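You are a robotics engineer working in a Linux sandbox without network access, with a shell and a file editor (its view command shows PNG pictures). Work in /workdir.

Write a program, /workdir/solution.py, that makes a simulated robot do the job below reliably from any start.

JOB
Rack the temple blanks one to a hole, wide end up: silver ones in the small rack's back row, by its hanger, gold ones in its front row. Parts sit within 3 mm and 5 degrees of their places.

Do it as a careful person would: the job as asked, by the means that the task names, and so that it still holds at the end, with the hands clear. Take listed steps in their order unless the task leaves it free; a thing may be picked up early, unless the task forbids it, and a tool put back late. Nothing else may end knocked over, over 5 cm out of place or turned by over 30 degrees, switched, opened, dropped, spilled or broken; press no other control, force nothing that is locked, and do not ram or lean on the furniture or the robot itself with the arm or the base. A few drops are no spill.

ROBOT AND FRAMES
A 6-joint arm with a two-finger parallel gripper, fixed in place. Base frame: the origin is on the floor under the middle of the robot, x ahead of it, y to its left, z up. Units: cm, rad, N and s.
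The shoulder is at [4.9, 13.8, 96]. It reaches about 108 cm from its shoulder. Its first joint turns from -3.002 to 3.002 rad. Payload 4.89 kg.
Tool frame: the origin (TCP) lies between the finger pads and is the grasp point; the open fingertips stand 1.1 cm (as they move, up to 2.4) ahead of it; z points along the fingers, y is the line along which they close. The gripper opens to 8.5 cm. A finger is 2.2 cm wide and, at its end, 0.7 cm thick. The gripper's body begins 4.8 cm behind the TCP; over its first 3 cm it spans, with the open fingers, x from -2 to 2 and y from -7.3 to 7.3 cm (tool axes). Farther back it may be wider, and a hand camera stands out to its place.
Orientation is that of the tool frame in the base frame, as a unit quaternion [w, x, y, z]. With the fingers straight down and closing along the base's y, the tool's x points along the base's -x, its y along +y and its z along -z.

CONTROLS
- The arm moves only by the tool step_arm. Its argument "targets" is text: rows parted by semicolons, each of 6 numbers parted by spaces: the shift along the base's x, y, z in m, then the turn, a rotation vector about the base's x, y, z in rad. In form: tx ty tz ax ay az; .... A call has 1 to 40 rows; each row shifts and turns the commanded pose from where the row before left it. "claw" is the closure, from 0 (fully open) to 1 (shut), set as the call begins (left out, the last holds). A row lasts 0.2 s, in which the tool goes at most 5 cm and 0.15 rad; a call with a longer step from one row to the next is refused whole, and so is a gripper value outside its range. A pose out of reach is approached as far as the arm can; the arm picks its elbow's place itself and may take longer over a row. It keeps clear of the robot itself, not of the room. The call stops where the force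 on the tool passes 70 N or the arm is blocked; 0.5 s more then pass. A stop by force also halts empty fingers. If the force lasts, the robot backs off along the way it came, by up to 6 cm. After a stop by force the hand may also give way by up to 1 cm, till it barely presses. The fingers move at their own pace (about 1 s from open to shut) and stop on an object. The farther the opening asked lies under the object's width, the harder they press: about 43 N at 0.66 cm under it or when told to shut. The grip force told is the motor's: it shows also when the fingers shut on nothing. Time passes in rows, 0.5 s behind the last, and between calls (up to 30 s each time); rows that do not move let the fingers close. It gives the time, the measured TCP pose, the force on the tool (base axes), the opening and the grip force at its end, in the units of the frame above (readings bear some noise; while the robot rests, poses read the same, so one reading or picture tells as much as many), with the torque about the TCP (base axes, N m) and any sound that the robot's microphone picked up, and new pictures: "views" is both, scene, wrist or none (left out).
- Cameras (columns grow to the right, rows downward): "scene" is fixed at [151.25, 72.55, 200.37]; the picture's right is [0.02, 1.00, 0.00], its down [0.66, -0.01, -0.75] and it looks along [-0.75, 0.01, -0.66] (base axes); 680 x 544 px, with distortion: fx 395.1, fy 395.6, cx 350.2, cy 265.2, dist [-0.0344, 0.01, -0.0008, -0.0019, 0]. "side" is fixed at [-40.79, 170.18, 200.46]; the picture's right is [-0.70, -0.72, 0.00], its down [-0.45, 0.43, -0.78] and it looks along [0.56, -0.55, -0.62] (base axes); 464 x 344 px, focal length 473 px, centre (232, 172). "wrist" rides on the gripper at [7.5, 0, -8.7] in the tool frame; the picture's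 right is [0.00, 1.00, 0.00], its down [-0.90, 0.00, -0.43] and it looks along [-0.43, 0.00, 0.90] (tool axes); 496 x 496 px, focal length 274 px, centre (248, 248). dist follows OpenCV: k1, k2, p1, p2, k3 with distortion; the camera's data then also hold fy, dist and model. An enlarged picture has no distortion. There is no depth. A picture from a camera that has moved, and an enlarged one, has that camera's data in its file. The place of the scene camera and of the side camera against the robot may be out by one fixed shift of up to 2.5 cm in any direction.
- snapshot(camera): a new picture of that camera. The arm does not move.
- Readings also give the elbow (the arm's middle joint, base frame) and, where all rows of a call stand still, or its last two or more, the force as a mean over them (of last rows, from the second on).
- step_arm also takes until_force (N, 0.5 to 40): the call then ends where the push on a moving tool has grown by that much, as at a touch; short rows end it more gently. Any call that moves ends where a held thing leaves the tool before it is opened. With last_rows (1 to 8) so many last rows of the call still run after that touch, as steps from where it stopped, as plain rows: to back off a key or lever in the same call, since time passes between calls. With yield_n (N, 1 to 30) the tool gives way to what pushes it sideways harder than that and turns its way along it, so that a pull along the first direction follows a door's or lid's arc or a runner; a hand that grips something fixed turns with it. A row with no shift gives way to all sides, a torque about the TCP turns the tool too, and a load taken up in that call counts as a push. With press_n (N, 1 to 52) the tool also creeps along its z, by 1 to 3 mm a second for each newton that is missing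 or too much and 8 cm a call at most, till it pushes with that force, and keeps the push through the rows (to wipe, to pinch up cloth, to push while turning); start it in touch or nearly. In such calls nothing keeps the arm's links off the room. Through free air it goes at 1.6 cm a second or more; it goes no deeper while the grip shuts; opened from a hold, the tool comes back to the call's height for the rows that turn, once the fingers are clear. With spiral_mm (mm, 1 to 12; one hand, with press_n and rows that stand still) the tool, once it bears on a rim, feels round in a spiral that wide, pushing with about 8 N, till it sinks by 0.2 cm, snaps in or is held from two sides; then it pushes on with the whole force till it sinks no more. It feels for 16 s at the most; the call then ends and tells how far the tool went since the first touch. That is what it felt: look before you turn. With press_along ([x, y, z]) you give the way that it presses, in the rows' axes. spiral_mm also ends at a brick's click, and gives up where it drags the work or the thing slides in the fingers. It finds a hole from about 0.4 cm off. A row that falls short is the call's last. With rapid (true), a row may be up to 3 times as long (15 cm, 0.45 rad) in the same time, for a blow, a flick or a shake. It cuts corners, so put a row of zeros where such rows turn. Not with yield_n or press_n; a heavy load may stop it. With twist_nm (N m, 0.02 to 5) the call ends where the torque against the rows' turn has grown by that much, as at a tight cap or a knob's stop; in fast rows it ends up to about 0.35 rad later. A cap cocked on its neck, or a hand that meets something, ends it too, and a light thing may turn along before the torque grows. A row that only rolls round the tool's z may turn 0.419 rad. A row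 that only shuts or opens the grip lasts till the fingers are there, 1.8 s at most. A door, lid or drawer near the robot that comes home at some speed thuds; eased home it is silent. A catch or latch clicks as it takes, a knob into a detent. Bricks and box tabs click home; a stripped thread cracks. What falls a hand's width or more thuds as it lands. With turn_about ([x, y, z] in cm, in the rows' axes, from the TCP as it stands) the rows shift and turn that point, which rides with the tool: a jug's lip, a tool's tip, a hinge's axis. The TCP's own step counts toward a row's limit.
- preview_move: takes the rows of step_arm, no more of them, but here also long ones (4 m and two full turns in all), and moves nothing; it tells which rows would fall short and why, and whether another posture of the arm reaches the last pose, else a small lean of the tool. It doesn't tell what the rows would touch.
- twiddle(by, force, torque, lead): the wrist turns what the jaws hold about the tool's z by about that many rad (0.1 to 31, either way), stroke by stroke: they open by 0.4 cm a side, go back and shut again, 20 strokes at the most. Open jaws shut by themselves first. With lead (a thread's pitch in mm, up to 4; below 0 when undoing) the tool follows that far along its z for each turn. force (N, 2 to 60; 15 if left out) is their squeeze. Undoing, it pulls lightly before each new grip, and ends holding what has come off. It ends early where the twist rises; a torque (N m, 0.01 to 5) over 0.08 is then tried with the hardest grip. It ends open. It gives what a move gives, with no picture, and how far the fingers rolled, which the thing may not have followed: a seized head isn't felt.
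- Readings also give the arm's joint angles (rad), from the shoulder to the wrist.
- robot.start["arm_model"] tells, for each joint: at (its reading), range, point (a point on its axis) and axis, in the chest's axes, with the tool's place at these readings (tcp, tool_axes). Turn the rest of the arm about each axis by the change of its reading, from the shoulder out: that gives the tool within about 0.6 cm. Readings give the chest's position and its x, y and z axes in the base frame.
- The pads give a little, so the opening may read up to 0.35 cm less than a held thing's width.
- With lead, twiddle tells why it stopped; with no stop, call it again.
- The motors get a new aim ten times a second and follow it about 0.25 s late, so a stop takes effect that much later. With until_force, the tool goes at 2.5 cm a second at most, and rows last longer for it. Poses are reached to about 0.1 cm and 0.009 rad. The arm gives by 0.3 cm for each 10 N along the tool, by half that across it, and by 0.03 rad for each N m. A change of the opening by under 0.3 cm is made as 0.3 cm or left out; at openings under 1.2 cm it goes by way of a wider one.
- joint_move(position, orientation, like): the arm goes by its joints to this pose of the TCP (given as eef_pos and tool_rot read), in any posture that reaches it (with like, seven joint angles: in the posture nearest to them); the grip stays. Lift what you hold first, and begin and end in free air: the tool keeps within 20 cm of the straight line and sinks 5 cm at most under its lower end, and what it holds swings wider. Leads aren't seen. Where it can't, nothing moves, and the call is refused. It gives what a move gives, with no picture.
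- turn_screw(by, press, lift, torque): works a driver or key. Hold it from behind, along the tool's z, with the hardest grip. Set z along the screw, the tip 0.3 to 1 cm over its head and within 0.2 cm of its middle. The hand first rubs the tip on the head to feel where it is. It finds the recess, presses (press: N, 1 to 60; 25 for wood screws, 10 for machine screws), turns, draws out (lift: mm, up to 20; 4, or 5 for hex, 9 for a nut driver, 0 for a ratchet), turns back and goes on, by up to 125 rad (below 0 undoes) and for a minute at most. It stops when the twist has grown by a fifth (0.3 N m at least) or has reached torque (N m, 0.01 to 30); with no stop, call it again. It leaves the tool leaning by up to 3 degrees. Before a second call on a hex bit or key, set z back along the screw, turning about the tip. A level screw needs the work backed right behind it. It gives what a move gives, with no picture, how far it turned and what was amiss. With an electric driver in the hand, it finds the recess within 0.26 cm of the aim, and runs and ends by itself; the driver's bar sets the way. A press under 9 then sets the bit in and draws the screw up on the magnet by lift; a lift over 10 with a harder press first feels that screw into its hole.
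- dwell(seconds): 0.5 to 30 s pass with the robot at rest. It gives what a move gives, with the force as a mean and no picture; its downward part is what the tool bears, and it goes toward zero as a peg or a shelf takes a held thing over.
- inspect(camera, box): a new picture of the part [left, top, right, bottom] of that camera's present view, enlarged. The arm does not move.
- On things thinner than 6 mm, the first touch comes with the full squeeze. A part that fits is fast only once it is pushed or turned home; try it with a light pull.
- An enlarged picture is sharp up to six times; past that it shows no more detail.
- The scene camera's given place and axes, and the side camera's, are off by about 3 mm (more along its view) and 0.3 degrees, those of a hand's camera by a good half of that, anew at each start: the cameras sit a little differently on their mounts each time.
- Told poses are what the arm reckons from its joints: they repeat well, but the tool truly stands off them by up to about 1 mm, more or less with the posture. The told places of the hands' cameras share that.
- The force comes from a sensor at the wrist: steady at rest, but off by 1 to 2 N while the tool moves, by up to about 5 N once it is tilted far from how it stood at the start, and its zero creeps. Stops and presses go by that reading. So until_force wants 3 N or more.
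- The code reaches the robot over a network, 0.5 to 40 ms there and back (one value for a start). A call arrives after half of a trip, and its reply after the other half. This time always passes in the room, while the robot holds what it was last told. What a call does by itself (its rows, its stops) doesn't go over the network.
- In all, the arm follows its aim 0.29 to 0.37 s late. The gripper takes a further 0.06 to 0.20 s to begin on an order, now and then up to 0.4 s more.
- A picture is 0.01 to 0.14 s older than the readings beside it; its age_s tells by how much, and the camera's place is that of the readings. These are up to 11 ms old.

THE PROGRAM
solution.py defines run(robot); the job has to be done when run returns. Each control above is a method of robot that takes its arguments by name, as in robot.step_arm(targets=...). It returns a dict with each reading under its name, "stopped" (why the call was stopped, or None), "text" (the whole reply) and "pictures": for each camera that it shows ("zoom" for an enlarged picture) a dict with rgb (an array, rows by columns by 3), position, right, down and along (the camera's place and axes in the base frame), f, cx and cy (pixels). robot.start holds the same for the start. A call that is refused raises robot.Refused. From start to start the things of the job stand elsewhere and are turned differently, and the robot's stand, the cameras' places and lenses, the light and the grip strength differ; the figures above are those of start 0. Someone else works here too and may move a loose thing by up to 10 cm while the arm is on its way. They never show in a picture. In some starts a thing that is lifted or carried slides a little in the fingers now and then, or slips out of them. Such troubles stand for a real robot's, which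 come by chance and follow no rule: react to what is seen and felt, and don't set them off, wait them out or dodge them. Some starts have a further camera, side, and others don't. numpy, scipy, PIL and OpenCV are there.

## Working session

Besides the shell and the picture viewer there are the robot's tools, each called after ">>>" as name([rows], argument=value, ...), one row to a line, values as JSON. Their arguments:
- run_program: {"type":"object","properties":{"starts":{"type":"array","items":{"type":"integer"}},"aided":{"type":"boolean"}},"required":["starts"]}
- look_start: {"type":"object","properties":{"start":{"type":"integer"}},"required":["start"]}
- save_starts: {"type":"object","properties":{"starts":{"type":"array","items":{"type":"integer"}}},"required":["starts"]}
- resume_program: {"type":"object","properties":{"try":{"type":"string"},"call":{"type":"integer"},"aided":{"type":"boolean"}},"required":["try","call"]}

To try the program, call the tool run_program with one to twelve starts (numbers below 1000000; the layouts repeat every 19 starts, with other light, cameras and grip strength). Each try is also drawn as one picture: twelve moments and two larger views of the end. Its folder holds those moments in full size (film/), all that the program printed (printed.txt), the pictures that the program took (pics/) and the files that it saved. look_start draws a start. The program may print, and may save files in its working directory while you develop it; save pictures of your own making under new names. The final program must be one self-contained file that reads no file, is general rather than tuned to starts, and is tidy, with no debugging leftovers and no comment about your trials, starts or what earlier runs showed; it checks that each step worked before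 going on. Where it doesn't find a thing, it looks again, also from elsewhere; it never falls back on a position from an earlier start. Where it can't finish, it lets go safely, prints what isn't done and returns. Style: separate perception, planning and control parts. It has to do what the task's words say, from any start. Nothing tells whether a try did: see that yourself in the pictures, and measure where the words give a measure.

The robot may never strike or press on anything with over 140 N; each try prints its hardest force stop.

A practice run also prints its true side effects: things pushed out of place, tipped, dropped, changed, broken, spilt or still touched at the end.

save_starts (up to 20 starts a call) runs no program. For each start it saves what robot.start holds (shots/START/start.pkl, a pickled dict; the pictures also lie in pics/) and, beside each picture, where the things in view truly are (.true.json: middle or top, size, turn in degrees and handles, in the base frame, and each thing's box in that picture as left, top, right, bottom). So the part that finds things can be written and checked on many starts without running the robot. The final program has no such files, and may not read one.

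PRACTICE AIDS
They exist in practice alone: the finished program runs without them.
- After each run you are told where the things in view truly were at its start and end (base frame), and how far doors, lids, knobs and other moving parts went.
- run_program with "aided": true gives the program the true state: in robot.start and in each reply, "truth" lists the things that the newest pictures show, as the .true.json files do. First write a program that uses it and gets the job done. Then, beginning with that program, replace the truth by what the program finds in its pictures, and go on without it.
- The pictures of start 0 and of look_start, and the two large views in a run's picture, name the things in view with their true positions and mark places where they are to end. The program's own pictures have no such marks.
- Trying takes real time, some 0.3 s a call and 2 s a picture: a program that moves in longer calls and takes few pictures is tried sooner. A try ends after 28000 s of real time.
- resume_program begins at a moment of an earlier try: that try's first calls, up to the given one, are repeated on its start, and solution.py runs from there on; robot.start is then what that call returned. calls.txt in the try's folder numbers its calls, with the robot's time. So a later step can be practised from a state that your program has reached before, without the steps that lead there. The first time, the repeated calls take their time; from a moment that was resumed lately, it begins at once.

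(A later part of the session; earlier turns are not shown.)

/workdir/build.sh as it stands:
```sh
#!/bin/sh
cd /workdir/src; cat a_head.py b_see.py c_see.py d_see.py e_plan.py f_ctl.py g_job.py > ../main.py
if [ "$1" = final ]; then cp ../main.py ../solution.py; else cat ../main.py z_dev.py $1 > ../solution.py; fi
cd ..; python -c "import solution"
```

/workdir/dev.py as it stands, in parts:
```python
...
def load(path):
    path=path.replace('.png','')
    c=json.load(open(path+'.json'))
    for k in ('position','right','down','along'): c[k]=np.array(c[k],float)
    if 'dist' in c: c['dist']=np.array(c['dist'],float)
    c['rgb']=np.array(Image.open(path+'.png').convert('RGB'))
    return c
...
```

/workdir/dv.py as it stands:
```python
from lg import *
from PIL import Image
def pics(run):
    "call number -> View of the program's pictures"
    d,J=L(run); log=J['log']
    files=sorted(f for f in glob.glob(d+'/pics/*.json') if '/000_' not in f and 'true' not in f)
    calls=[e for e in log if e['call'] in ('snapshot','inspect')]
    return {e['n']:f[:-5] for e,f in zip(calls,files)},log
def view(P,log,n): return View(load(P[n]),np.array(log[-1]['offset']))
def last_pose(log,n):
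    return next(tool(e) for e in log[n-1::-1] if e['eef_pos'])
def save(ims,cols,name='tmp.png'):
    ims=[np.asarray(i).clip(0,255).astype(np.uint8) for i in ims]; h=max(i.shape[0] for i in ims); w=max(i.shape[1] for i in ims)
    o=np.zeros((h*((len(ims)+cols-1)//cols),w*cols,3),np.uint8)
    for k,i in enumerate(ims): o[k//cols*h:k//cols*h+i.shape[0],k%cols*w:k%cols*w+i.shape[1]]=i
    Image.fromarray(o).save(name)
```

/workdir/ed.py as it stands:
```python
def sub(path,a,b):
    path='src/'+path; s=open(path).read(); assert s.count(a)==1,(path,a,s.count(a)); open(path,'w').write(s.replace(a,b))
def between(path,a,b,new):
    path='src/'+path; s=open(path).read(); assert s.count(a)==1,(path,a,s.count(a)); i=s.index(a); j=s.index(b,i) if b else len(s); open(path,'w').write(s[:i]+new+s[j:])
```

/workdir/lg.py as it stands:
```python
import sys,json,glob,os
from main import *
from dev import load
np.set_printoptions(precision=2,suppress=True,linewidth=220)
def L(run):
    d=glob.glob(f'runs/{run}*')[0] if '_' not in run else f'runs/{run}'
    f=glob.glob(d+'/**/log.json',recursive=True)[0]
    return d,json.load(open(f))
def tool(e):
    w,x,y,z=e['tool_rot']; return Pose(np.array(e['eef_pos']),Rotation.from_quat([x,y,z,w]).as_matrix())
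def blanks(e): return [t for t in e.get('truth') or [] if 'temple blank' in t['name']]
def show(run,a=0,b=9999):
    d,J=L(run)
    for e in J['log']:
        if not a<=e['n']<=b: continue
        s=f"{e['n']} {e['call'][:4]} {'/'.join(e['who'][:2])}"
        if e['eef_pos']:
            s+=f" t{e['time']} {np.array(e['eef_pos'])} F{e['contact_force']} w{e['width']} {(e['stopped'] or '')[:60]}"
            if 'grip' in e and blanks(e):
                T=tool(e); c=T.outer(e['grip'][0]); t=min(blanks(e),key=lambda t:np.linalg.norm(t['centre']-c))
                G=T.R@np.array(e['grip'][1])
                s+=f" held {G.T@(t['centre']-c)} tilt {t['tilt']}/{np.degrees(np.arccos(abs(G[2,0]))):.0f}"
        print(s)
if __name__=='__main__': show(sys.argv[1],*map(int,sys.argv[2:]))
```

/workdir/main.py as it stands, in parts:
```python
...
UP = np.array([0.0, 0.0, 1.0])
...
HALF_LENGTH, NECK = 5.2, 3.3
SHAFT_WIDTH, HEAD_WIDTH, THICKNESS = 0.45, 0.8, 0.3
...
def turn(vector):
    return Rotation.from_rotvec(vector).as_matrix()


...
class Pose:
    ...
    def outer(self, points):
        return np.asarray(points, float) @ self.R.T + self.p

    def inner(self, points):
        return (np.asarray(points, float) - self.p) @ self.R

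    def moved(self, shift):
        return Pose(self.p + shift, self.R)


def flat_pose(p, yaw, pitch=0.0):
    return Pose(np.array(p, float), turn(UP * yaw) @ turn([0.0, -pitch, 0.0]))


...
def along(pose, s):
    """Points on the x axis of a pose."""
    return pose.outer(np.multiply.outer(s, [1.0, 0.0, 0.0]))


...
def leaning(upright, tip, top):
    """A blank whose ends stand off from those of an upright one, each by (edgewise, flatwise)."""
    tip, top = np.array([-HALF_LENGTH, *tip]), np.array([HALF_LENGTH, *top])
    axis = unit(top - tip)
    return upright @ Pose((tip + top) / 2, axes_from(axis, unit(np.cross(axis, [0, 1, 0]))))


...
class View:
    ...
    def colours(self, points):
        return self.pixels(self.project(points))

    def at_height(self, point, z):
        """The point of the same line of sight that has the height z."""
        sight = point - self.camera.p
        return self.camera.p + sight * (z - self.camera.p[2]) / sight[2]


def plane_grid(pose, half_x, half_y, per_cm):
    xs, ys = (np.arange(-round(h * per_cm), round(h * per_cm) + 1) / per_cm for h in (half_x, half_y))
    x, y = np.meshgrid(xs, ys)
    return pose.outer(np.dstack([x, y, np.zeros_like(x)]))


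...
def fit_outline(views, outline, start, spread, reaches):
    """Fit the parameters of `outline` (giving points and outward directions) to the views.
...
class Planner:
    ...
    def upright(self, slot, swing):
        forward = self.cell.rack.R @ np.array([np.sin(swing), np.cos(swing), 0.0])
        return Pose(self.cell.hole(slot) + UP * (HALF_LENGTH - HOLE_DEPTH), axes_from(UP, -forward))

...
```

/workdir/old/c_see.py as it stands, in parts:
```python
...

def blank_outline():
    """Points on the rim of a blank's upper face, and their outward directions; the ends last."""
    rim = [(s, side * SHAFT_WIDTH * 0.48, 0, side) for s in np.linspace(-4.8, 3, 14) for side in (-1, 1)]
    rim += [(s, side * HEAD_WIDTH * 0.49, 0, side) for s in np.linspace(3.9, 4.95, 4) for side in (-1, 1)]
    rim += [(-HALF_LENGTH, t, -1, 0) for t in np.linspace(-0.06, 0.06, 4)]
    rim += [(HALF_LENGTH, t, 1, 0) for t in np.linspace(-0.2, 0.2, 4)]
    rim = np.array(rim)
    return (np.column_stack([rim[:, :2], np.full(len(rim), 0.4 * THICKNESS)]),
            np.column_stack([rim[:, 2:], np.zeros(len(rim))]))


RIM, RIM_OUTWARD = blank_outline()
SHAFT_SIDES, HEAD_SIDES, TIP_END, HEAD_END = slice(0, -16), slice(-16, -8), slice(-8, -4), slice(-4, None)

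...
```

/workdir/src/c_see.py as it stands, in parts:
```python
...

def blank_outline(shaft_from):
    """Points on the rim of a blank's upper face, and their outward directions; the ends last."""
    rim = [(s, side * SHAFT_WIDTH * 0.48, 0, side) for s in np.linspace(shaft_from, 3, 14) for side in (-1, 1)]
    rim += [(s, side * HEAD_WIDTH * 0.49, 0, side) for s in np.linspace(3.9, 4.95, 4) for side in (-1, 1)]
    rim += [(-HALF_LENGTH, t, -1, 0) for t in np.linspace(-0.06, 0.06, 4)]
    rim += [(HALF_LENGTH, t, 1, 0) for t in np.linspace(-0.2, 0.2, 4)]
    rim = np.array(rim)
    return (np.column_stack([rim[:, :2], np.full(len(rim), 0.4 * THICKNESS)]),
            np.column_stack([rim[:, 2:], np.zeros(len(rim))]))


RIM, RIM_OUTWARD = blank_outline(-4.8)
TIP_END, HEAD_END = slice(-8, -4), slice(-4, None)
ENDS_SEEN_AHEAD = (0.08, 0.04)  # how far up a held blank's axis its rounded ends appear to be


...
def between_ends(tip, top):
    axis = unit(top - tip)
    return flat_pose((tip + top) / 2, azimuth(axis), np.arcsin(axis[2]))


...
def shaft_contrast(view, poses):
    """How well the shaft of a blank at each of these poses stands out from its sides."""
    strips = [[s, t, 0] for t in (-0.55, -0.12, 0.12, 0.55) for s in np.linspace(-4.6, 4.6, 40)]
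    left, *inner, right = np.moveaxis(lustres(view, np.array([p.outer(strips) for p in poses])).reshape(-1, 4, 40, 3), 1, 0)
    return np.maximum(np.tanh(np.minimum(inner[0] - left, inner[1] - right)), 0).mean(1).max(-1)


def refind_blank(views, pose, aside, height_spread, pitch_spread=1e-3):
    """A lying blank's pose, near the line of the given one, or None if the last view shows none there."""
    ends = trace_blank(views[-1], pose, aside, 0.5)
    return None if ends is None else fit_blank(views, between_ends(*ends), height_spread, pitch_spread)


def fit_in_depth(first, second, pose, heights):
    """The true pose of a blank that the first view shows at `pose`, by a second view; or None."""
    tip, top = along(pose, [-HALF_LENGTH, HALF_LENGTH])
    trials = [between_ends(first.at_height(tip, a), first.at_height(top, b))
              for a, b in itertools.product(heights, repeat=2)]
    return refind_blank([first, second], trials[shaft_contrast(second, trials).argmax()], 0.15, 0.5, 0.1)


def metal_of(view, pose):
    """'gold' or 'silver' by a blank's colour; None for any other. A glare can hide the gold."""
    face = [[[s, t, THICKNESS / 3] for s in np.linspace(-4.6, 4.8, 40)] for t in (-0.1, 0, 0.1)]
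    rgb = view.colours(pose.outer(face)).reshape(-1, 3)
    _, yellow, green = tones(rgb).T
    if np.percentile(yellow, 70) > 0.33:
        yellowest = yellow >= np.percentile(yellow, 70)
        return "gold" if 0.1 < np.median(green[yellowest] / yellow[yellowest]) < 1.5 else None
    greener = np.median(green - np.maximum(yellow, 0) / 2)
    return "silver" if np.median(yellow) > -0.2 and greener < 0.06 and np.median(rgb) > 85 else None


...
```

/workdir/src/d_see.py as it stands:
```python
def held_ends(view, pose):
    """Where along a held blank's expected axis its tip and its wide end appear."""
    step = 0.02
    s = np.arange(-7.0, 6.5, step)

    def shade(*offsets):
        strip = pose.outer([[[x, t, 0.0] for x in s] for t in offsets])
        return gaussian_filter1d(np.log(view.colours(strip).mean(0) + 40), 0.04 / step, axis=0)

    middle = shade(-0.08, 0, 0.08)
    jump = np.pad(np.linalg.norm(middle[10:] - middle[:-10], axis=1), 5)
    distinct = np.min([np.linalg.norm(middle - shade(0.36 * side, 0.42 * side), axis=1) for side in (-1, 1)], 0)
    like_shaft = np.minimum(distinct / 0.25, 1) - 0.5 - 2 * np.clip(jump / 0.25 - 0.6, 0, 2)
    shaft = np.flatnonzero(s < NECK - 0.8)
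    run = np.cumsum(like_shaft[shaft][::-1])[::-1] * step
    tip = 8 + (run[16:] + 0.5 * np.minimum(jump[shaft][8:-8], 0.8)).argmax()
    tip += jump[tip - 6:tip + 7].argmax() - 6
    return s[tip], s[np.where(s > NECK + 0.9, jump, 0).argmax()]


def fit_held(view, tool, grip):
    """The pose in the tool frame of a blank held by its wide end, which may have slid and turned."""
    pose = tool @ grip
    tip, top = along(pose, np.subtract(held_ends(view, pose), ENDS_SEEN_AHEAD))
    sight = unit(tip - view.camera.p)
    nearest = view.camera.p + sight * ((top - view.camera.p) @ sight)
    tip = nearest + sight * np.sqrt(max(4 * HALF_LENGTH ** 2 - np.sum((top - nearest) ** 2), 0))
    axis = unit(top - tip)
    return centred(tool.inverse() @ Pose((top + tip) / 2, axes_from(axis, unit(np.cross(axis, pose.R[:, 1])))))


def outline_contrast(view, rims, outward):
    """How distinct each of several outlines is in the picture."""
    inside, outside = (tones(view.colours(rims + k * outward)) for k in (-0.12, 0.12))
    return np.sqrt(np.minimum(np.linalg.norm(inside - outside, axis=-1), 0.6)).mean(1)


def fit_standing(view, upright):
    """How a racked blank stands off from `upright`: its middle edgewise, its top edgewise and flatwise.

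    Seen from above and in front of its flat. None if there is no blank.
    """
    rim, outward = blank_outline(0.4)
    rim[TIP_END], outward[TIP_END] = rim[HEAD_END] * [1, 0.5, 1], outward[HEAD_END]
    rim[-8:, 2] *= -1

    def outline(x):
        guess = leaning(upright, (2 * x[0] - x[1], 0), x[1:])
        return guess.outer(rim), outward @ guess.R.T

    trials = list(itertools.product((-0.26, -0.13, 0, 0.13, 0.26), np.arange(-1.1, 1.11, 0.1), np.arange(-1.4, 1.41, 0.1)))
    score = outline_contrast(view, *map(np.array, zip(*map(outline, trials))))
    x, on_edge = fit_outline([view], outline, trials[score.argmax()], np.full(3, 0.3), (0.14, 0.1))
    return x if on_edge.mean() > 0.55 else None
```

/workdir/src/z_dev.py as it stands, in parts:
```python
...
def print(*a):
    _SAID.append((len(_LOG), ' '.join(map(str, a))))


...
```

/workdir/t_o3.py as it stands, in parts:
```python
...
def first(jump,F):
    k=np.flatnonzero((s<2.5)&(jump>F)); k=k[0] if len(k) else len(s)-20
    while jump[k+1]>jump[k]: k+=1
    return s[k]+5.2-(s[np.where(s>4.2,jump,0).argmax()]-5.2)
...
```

View /workdir/tmp.png

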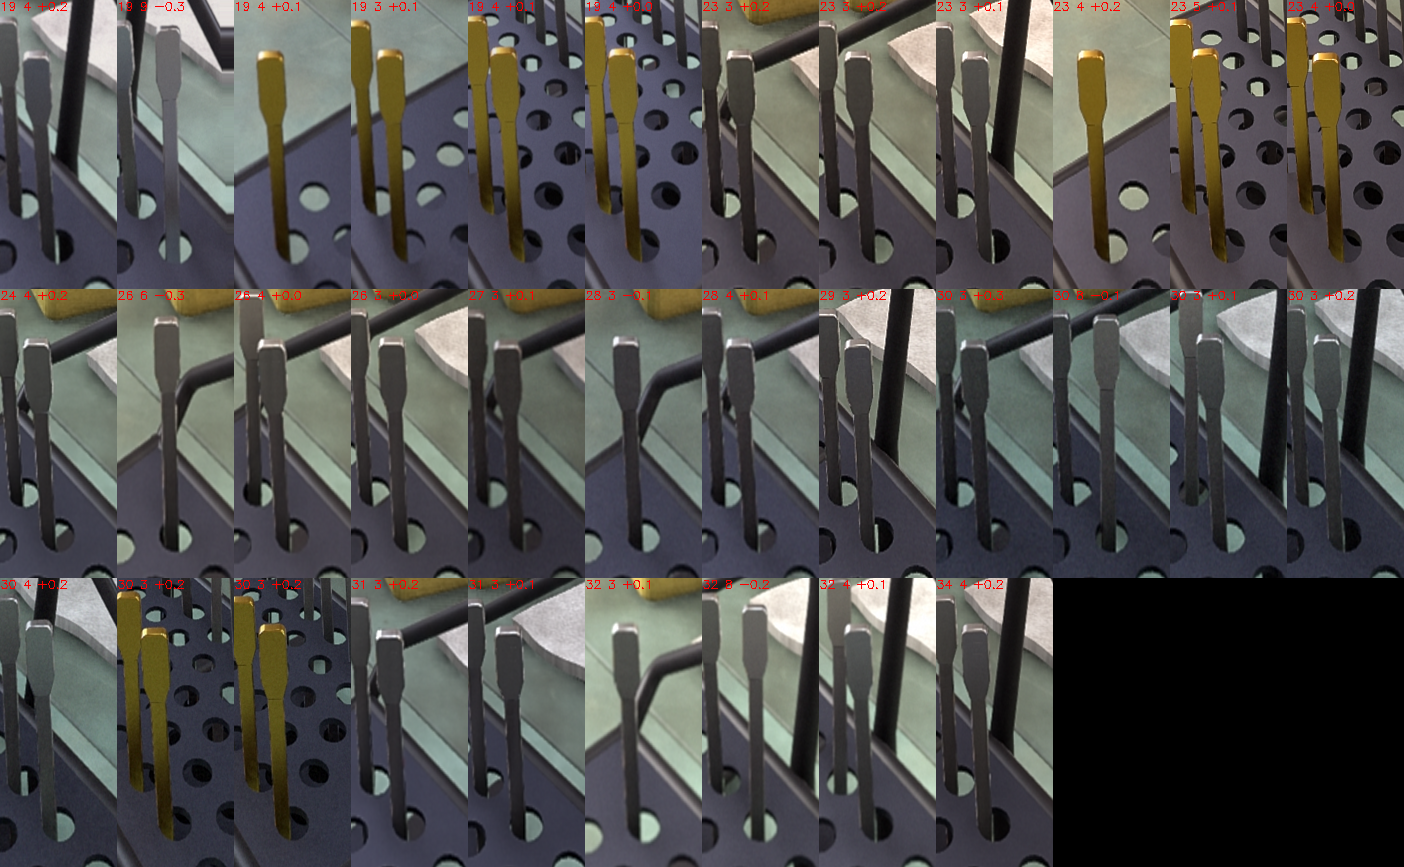

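```bash
cd /workdir && python - <<'EOF'
from ed import *
between('d_see.py','def held_ends','def fit_held','''def jumps_along(view, pose, s, calm):
    """How abruptly the colour changes along a blank, on the strip that is calmest over the `calm` part."""
    strips = view.colours(pose.outer([[[x, t, 0.0] for x in s] for t in np.linspace(-0.2, 0.2, 9)]))
    shade = gaussian_filter1d(np.log(cv2.blur(strips, (1, 3))[1:-1] + 40), 2.5, axis=1)
    jumps = np.pad(np.linalg.norm(shade[:, 12:] - shade[:, :-12], axis=2), ((0, 0), (6, 6)))
    return jumps[(jumps[:, calm] ** 2).sum(1).argmin()]


def first_peak(values, least):
    """The index of the first peak over `least`; the last index if there is none."""
    peaks = np.flatnonzero((values[:-1] > least) & (values[:-1] >= values[1:]))
    return peaks[0] if len(peaks) else len(values) - 1


def held_ends(view, pose):
    """Where along a held blank's expected axis its tip and its wide end appear."""
    s = np.arange(6.5, -7.0, -0.02)
    shaft = s < NECK - 0.8
    jumps = jumps_along(view, pose, s, shaft & (s > -4.4))
    return s[first_peak(jumps * shaft, 0.15)], s[np.argmax(jumps * (s > NECK + 0.9))]


''')
between('d_see.py','def fit_standing',None,'''def fit_standing(view, upright):
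    """The pose of a blank in a hole, from above and in front of its flat; None if the hole is empty."""
    rim, outward = (part[:-8] for part in blank_outline(0.4))

    def outline(x):
        guess = leaning(upright, (2 * x[0] - x[1], 0), x[1:])
        return guess.outer(rim), outward @ guess.R.T

    trials = list(itertools.product(np.linspace(-0.26, 0.26, 5), np.linspace(-1.1, 1.1, 23), np.linspace(-1.2, 1.2, 9)))
    score = outline_contrast(view, *map(np.array, zip(*map(outline, trials))))
    (middle, top, _), on_edge = fit_outline([view], outline, trials[score.argmax()], np.full(3, 0.3), (0.14, 0.1))
    pose, s = leaning(upright, (2 * middle - top, 0), (top, 0)), np.arange(3.7, 7.0, 0.02)
    face = pose.moved(pose.R[:, 2] * THICKNESS / 2)
    edge = along(face, s[first_peak(jumps_along(view, face, s, s < 4.8), 0.25)] + ROUNDING)
    flatwise = pose.inner(view.at_height(edge, along(pose, HALF_LENGTH)[2]))[2] - THICKNESS / 2
    return leaning(upright, (2 * middle - top, 0), (top, flatwise)), on_edge.mean()
''')
sub('c_see.py','''TIP_END, HEAD_END = slice(-8, -4), slice(-4, None)
ENDS_SEEN_AHEAD = (0.08, 0.04)  # how far up a held blank's axis its rounded ends appear to be
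''','''ENDS_SEEN_AHEAD = (0.1, 0.02)   # how far up a held blank's axis its rounded ends appear to be
ROUNDING = 0.1                  # of the edges of a blank's wide end
''')
EOF
./build.sh; cat > t_st2.py <<'EOF'
from dv import *
import pickle,time
S=pickle.load(open('st%s.pkl'%sys.argv[1],'rb')); R=[]; N=[]
for run,n,r,v,items in S:
    v.rgb=v.rgb.astype(np.float32)
    k,up,o,t=items[-1]; g,q=fit_standing(v,up)
    m,top=up.inner(along(g,[0,5.2])); tl=np.degrees(np.arccos(g.R[2,0])); R.append([m[1],top[1],top[2],tl,t,q,o[2]])
    if t>5 or abs(top[2])>0.3 or abs(tl-t)>1.3 or q<0.5: print(run,n,np.array(R[-1]))
    if k>0 and n%2: N.append(fit_standing(v,up.moved(up.R[:,1]*0+ (items[-1][1].p-items[-2][1].p if len(items)>1 else np.array([-1.13,1.13,0]))))[1])
R=np.array(R); print(np.percentile(R[R[:,4]<6],[0,5,50,95,100],axis=0)); print(np.sort(N))
EOF
python t_st2.py 011
```

```text
19 101 [-0.17 -0.69 -0.    5.68  4.    0.69  0.14]
19 164 [-0.14 -0.66 -0.25  5.85  4.    0.67  0.1 ]
19 305 [-0.08  0.67 -3.   18.38  4.    0.25  0.17]
19 445 [-0.1  -0.22 -1.33  7.43  9.    0.97 -0.27]
19 562 [-0.21 -0.67 -0.34  5.4   5.    0.86  0.1 ]
23 40 [-0.23 -0.45  0.05  2.44  4.    0.86  0.12]
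23 160 [-0.02  0.71 -2.94 18.01  3.    0.28  0.09]
24 32 [-0.24 -0.37  0.03  1.44  4.    0.81  0.09]
26 50 [-0.12 -0.1  -0.81  4.48  6.    0.69 -0.35]
26 289 [-0.12 -0.69 -0.22  6.37  4.    0.67  0.06]
27 91 [-0.27 -0.37  0.08  1.2   3.    0.75  0.05]
28 24 [-0.22 -0.28 -0.05  0.73  3.    0.72 -0.08]
29 338 [-0.14 -0.56  0.03  4.59  3.    0.78  0.15]
29 510 [-0.02  0.69 -2.87 17.56  3.    0.28  0.19]
30 47 [-0.22 -0.37 -0.08  1.65  3.    0.75  0.25]
30 368 [-0.08 -0.15 -0.95  5.27  8.    0.86 -0.1 ]
30 482 [-0.01  0.58 -2.95 17.44  3.    0.36  0.2 ]
30 519 [-0.14 -0.64 -0.33  5.8   4.    0.67  0.18]
30 544 [-0.17 -0.55 -1.27  8.14  3.    0.78  0.17]
30 568 [-0.26 -0.52 -0.33  3.34  3.    0.94  0.19]
30 592 [-0.22 -0.57 -0.42  4.57  3.    0.92  0.17]
30 664 [-0.23 -0.52 -0.56  4.46  3.    0.83  0.17]
30 711 [-0.26 -0.58 -0.45  4.29  3.    0.92  0.16]
32 81 [-0.28 -0.31 -0.1   0.68  3.    0.67  0.15]
32 220 [-0.14 -0.71 -0.19  6.4   4.    0.61  0.11]
32 248 [-0.08 -0.18 -0.93  5.22  8.    0.92 -0.2 ]
32 532 [ 0.01  0.68 -2.9  17.52  4.    0.47  0.14]
34 298 [-0.01  0.63 -2.9  17.44  4.    0.33  0.21]
[[-0.32 -0.71 -3.    0.68  3.    0.25 -0.08]
 [-0.31 -0.69 -2.9   1.55  3.    0.35  0.02]
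 [-0.24 -0.58 -0.08  3.81  3.    0.83  0.13]
 [-0.02  0.65  0.08 17.48  4.45  0.97  0.2 ]
 [ 0.01  0.71  0.11 18.38  5.    1.    0.3 ]]
[0.47 0.47 0.47 0.47 0.47 0.5  0.5  0.5  0.56 0.56 0.56 0.58 0.58 0.58 0.58 0.58 0.61 0.61 0.61 0.64 0.67 0.69 0.69 0.72 0.75]
```

```bash
cd /workdir && cat > t_st4.py <<'EOF'
from dv import *
import pickle,time
def top_of(view, upright):
    shifts=np.array([[0,e,f] for e in np.arange(-1.5,1.51,0.04) for f in np.arange(-1.5,1.51,0.04)])
    def shade(s,ts,z): return np.log(view.colours(upright.outer(shifts[:,None]+[[x,t,z] for x in s for t in ts]))+20)
    across=(-0.22,0,0.22)
    band=shade([5.2],across,0.03)[...,0]; face=shade([4.85],across,0.15)[...,0]
    glint=np.clip(band-face,0,0.5).min(1)
    ss=np.linspace(4.0,4.9,5)
    sides=np.mean([np.minimum(np.linalg.norm(shade(ss,[0.28*k],0.15)-shade(ss,[0.52*k],0.15),axis=-1),0.3).mean(1) for k in (-1,1)],0)
    even=np.ptp(shade(ss,(-0.28,0.28),0.15)[...,0],axis=1)
    score=glint+2*sides-np.minimum(even,0.6)
    return shifts[score.argmax(),1:],score.max()
if __name__=='__main__':
  S=pickle.load(open('st%s.pkl'%sys.argv[1],'rb')); R=[]; N=[]
  for run,n,r,v,items in S:
    v.rgb=v.rgb.astype(np.float32)
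    k,up,o,t=items[-1]; x,q=top_of(v,up); R.append([*x,q,t])
    if t>5 or abs(x[1])>0.3 or abs(x[0]+0.55)>0.25 or q<0.5: print(run,n,np.array(R[-1]))
    if k>0: N.append(top_of(v,up.moved(np.array([-1.13,1.13,0])))[1])
  R=np.array(R); print(np.percentile(R[R[:,3]<6],[0,5,50,95,100],axis=0)); print(np.percentile(N,[50,75,90,95,100]))
EOF
python t_st4.py 011
```

```text
19 445 [-0.22 -1.22  1.01  9.  ]
19 538 [0.06 0.66 0.69 5.  ]
23 341 [-1.5  -0.98  0.96  3.  ]
23 532 [-1.5  -1.06  0.96  4.  ]
23 705 [-0.5   0.3   1.05  4.  ]
26 50 [-0.22 -0.66  1.07  6.  ]
30 123 [-1.5  -1.22  0.94  3.  ]
30 368 [-0.18 -0.86  0.96  8.  ]
30 616 [ 1.26 -1.18  0.93  3.  ]
31 524 [-1.5  -1.22  1.01  3.  ]
32 248 [-0.18 -0.86  1.05  8.  ]
[[-1.5  -1.22  0.69  3.  ]
 [-1.08 -1.02  0.81  3.  ]
 [-0.5   0.02  0.99  3.  ]
 [-0.46  0.22  1.05  4.45]
 [ 1.26  0.66  1.07  5.  ]]
[0.82 0.96 1.01 1.03 1.05]
```

```bash
cd /workdir && sed -i 's/for f in np.arange(-1.5,1.51,0.04)\])/for f in np.arange(-1.5,1.51,0.04) if np.hypot(e,f)<1.4])/' t_st4.py && python t_st4.py 011 && python - <<'EOF'
from dv import *
import pickle
S=pickle.load(open('st011.pkl','rb')); ims=[]
for run,n,r,v,items in S:
    if (run,n) in (('19',538),('30',616),('23',705)):
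        v.rgb=v.rgb.astype(np.float32); up=items[-1][1]
        ims.append(v.colours(plane_grid(Pose(along(up,3.6),up.R@turn(UP*np.pi/2)),2.5,4,45)))
save(ims,3)
EOF
```

```text
19 445 [-0.22 -1.22  1.01  9.  ]
19 538 [0.06 0.66 0.69 5.  ]
23 705 [-0.5   0.3   1.05  4.  ]
26 50 [-0.22 -0.66  1.07  6.  ]
30 368 [-0.18 -0.86  0.96  8.  ]
32 248 [-0.18 -0.86  1.05  8.  ]
[[-0.74 -0.26  0.69  3.  ]
 [-0.62 -0.2   0.81  3.  ]
 [-0.5   0.06  0.99  3.  ]
 [-0.46  0.22  1.05  4.45]
 [ 0.06  0.66  1.07  5.  ]]
[0.56 0.66 0.7  0.75 0.82]
```

View /workdir/tmp.png

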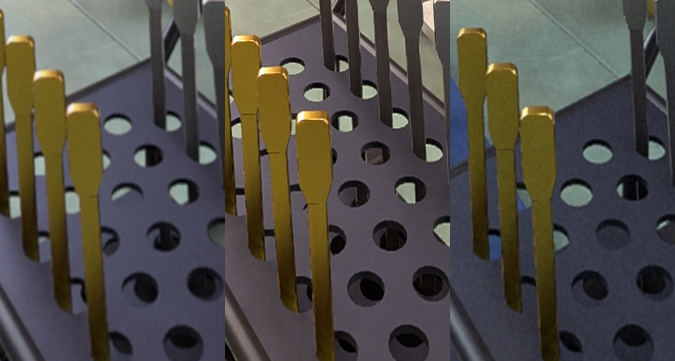

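```bash
cd /workdir && python - <<'EOF'
from ed import *
# ---- perception
between('c_see.py','def fit_in_depth','def metal_of','''def fit_in_depth(first, second, pose, heights):
    """The true pose of a blank that the first view shows at `pose`, by a second view; or None."""
    tips, tops = (np.array([first.at_height(end, z) for z in heights]) for end in along(pose, [-HALF_LENGTH, HALF_LENGTH]))
    excess = np.abs(np.linalg.norm(tips[:, None] - tops, axis=-1) - 2 * HALF_LENGTH)
    trials = [between_ends(tips[i], tops[j]) for i, j in np.argwhere(excess < 1.0)]
    if not trials:
        return None
    score = shaft_contrast(second, trials) - 0.15 * excess[excess < 1.0]
    return refind_blank([first, second], trials[score.argmax()], 0.15, 0.5, 0.1)


''')
between('c_see.py','def blank_outline','ENDS_SEEN_AHEAD','''def blank_outline():
    """Points on the rim of a blank's upper face, and their outward directions."""
    rim = [(s, side * SHAFT_WIDTH * 0.48, 0, side) for s in np.linspace(-4.8, 3, 14) for side in (-1, 1)]
    rim += [(s, side * HEAD_WIDTH * 0.49, 0, side) for s in np.linspace(3.9, 4.95, 4) for side in (-1, 1)]
    rim += [(-HALF_LENGTH, t, -1, 0) for t in np.linspace(-0.06, 0.06, 4)]
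    rim += [(HALF_LENGTH, t, 1, 0) for t in np.linspace(-0.2, 0.2, 4)]
    rim = np.array(rim)
    return (np.column_stack([rim[:, :2], np.full(len(rim), 0.4 * THICKNESS)]),
            np.column_stack([rim[:, 2:], np.zeros(len(rim))]))


RIM, RIM_OUTWARD = blank_outline()
''')
sub('c_see.py','''ROUNDING = 0.1                  # of the edges of a blank's wide end
''','')
between('d_see.py','def outline_contrast',None,'''def find_top(view, axes, tops):
    """Of several points, the one at which the view shows the top of a standing blank; or None.

    It is seen from above and in front of its flat, as an even face under a glinting edge.
    """
    def shade(lengths, sides, depth):
        offsets = [[s, t, depth] for s in lengths for t in sides]
        return np.log(view.colours(tops[:, None] + offsets @ axes.T) + 20)

    across, down, face = (-0.22, 0, 0.22), np.linspace(-1.2, -0.3, 5), THICKNESS / 2
    edge = np.maximum(shade([0], across, 0.0), shade([0], across, 0.1))
    glint = np.clip(edge - shade([-0.35], across, face), 0, 0.5)[..., 0]
    sides = [np.linalg.norm(shade(down, [0.28 * k], face) - shade(down, [0.52 * k], face), axis=-1) for k in (-1, 1)]
    uneven = np.ptp(shade(down, (-0.28, 0.28), face)[..., 0], axis=1)
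    score = (glint.min(1) + glint.mean(1)) / 2 + 2 * np.minimum(sides, 0.3).mean((0, 2)) - np.minimum(uneven, 0.6)
    return tops[score.argmax()], score.max()


''')
EOF
./build.sh; cat > t_st4.py <<'EOF'
from dv import *
import pickle,time
def top_of(v,up):
    g=plane_grid(flat_pose(along(up,5.2),0),1.4,1.4,25).reshape(-1,3); g=g[np.linalg.norm(g-along(up,5.2),axis=1)<1.4]
    p,q=find_top(v,up.R,g); return up.inner(p)[1:],q
S=pickle.load(open('st%s.pkl'%sys.argv[1],'rb')); R=[]; N=[]
for run,n,r,v,items in S:
    v.rgb=v.rgb.astype(np.float32)
    k,up,o,t=items[-1]; x,q=top_of(v,up); R.append([*x,q,t])
    if t>5 or abs(x[1])>0.3 or abs(x[0]+0.55)>0.25 or q<0.8: print(run,n,np.array(R[-1]))
    if k>0: N.append(top_of(v,up.moved(np.array([-1.13,1.13,0])))[1])
R=np.array(R); print(np.percentile(R[R[:,3]<6],[0,5,50,95,100],axis=0)); print(np.percentile(N,[50,75,90,95,100]))
EOF
python t_st4.py 011
```

```text
19 445 [-0.22 -1.22  1.01  9.  ]
26 50 [-0.22 -0.66  1.07  6.  ]
30 368 [-0.16 -0.9   0.98  8.  ]
32 248 [-0.17 -0.82  1.04  8.  ]
37 350 [-0.53 -0.33  1.04  3.  ]
[[-0.73 -0.33  0.82  3.  ]
 [-0.61 -0.19  0.85  3.  ]
 [-0.52  0.03  1.01  3.  ]
 [-0.47  0.22  1.06  4.45]
 [-0.44  0.28  1.07  5.  ]]
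[0.59 0.66 0.73 0.75 0.82]
```

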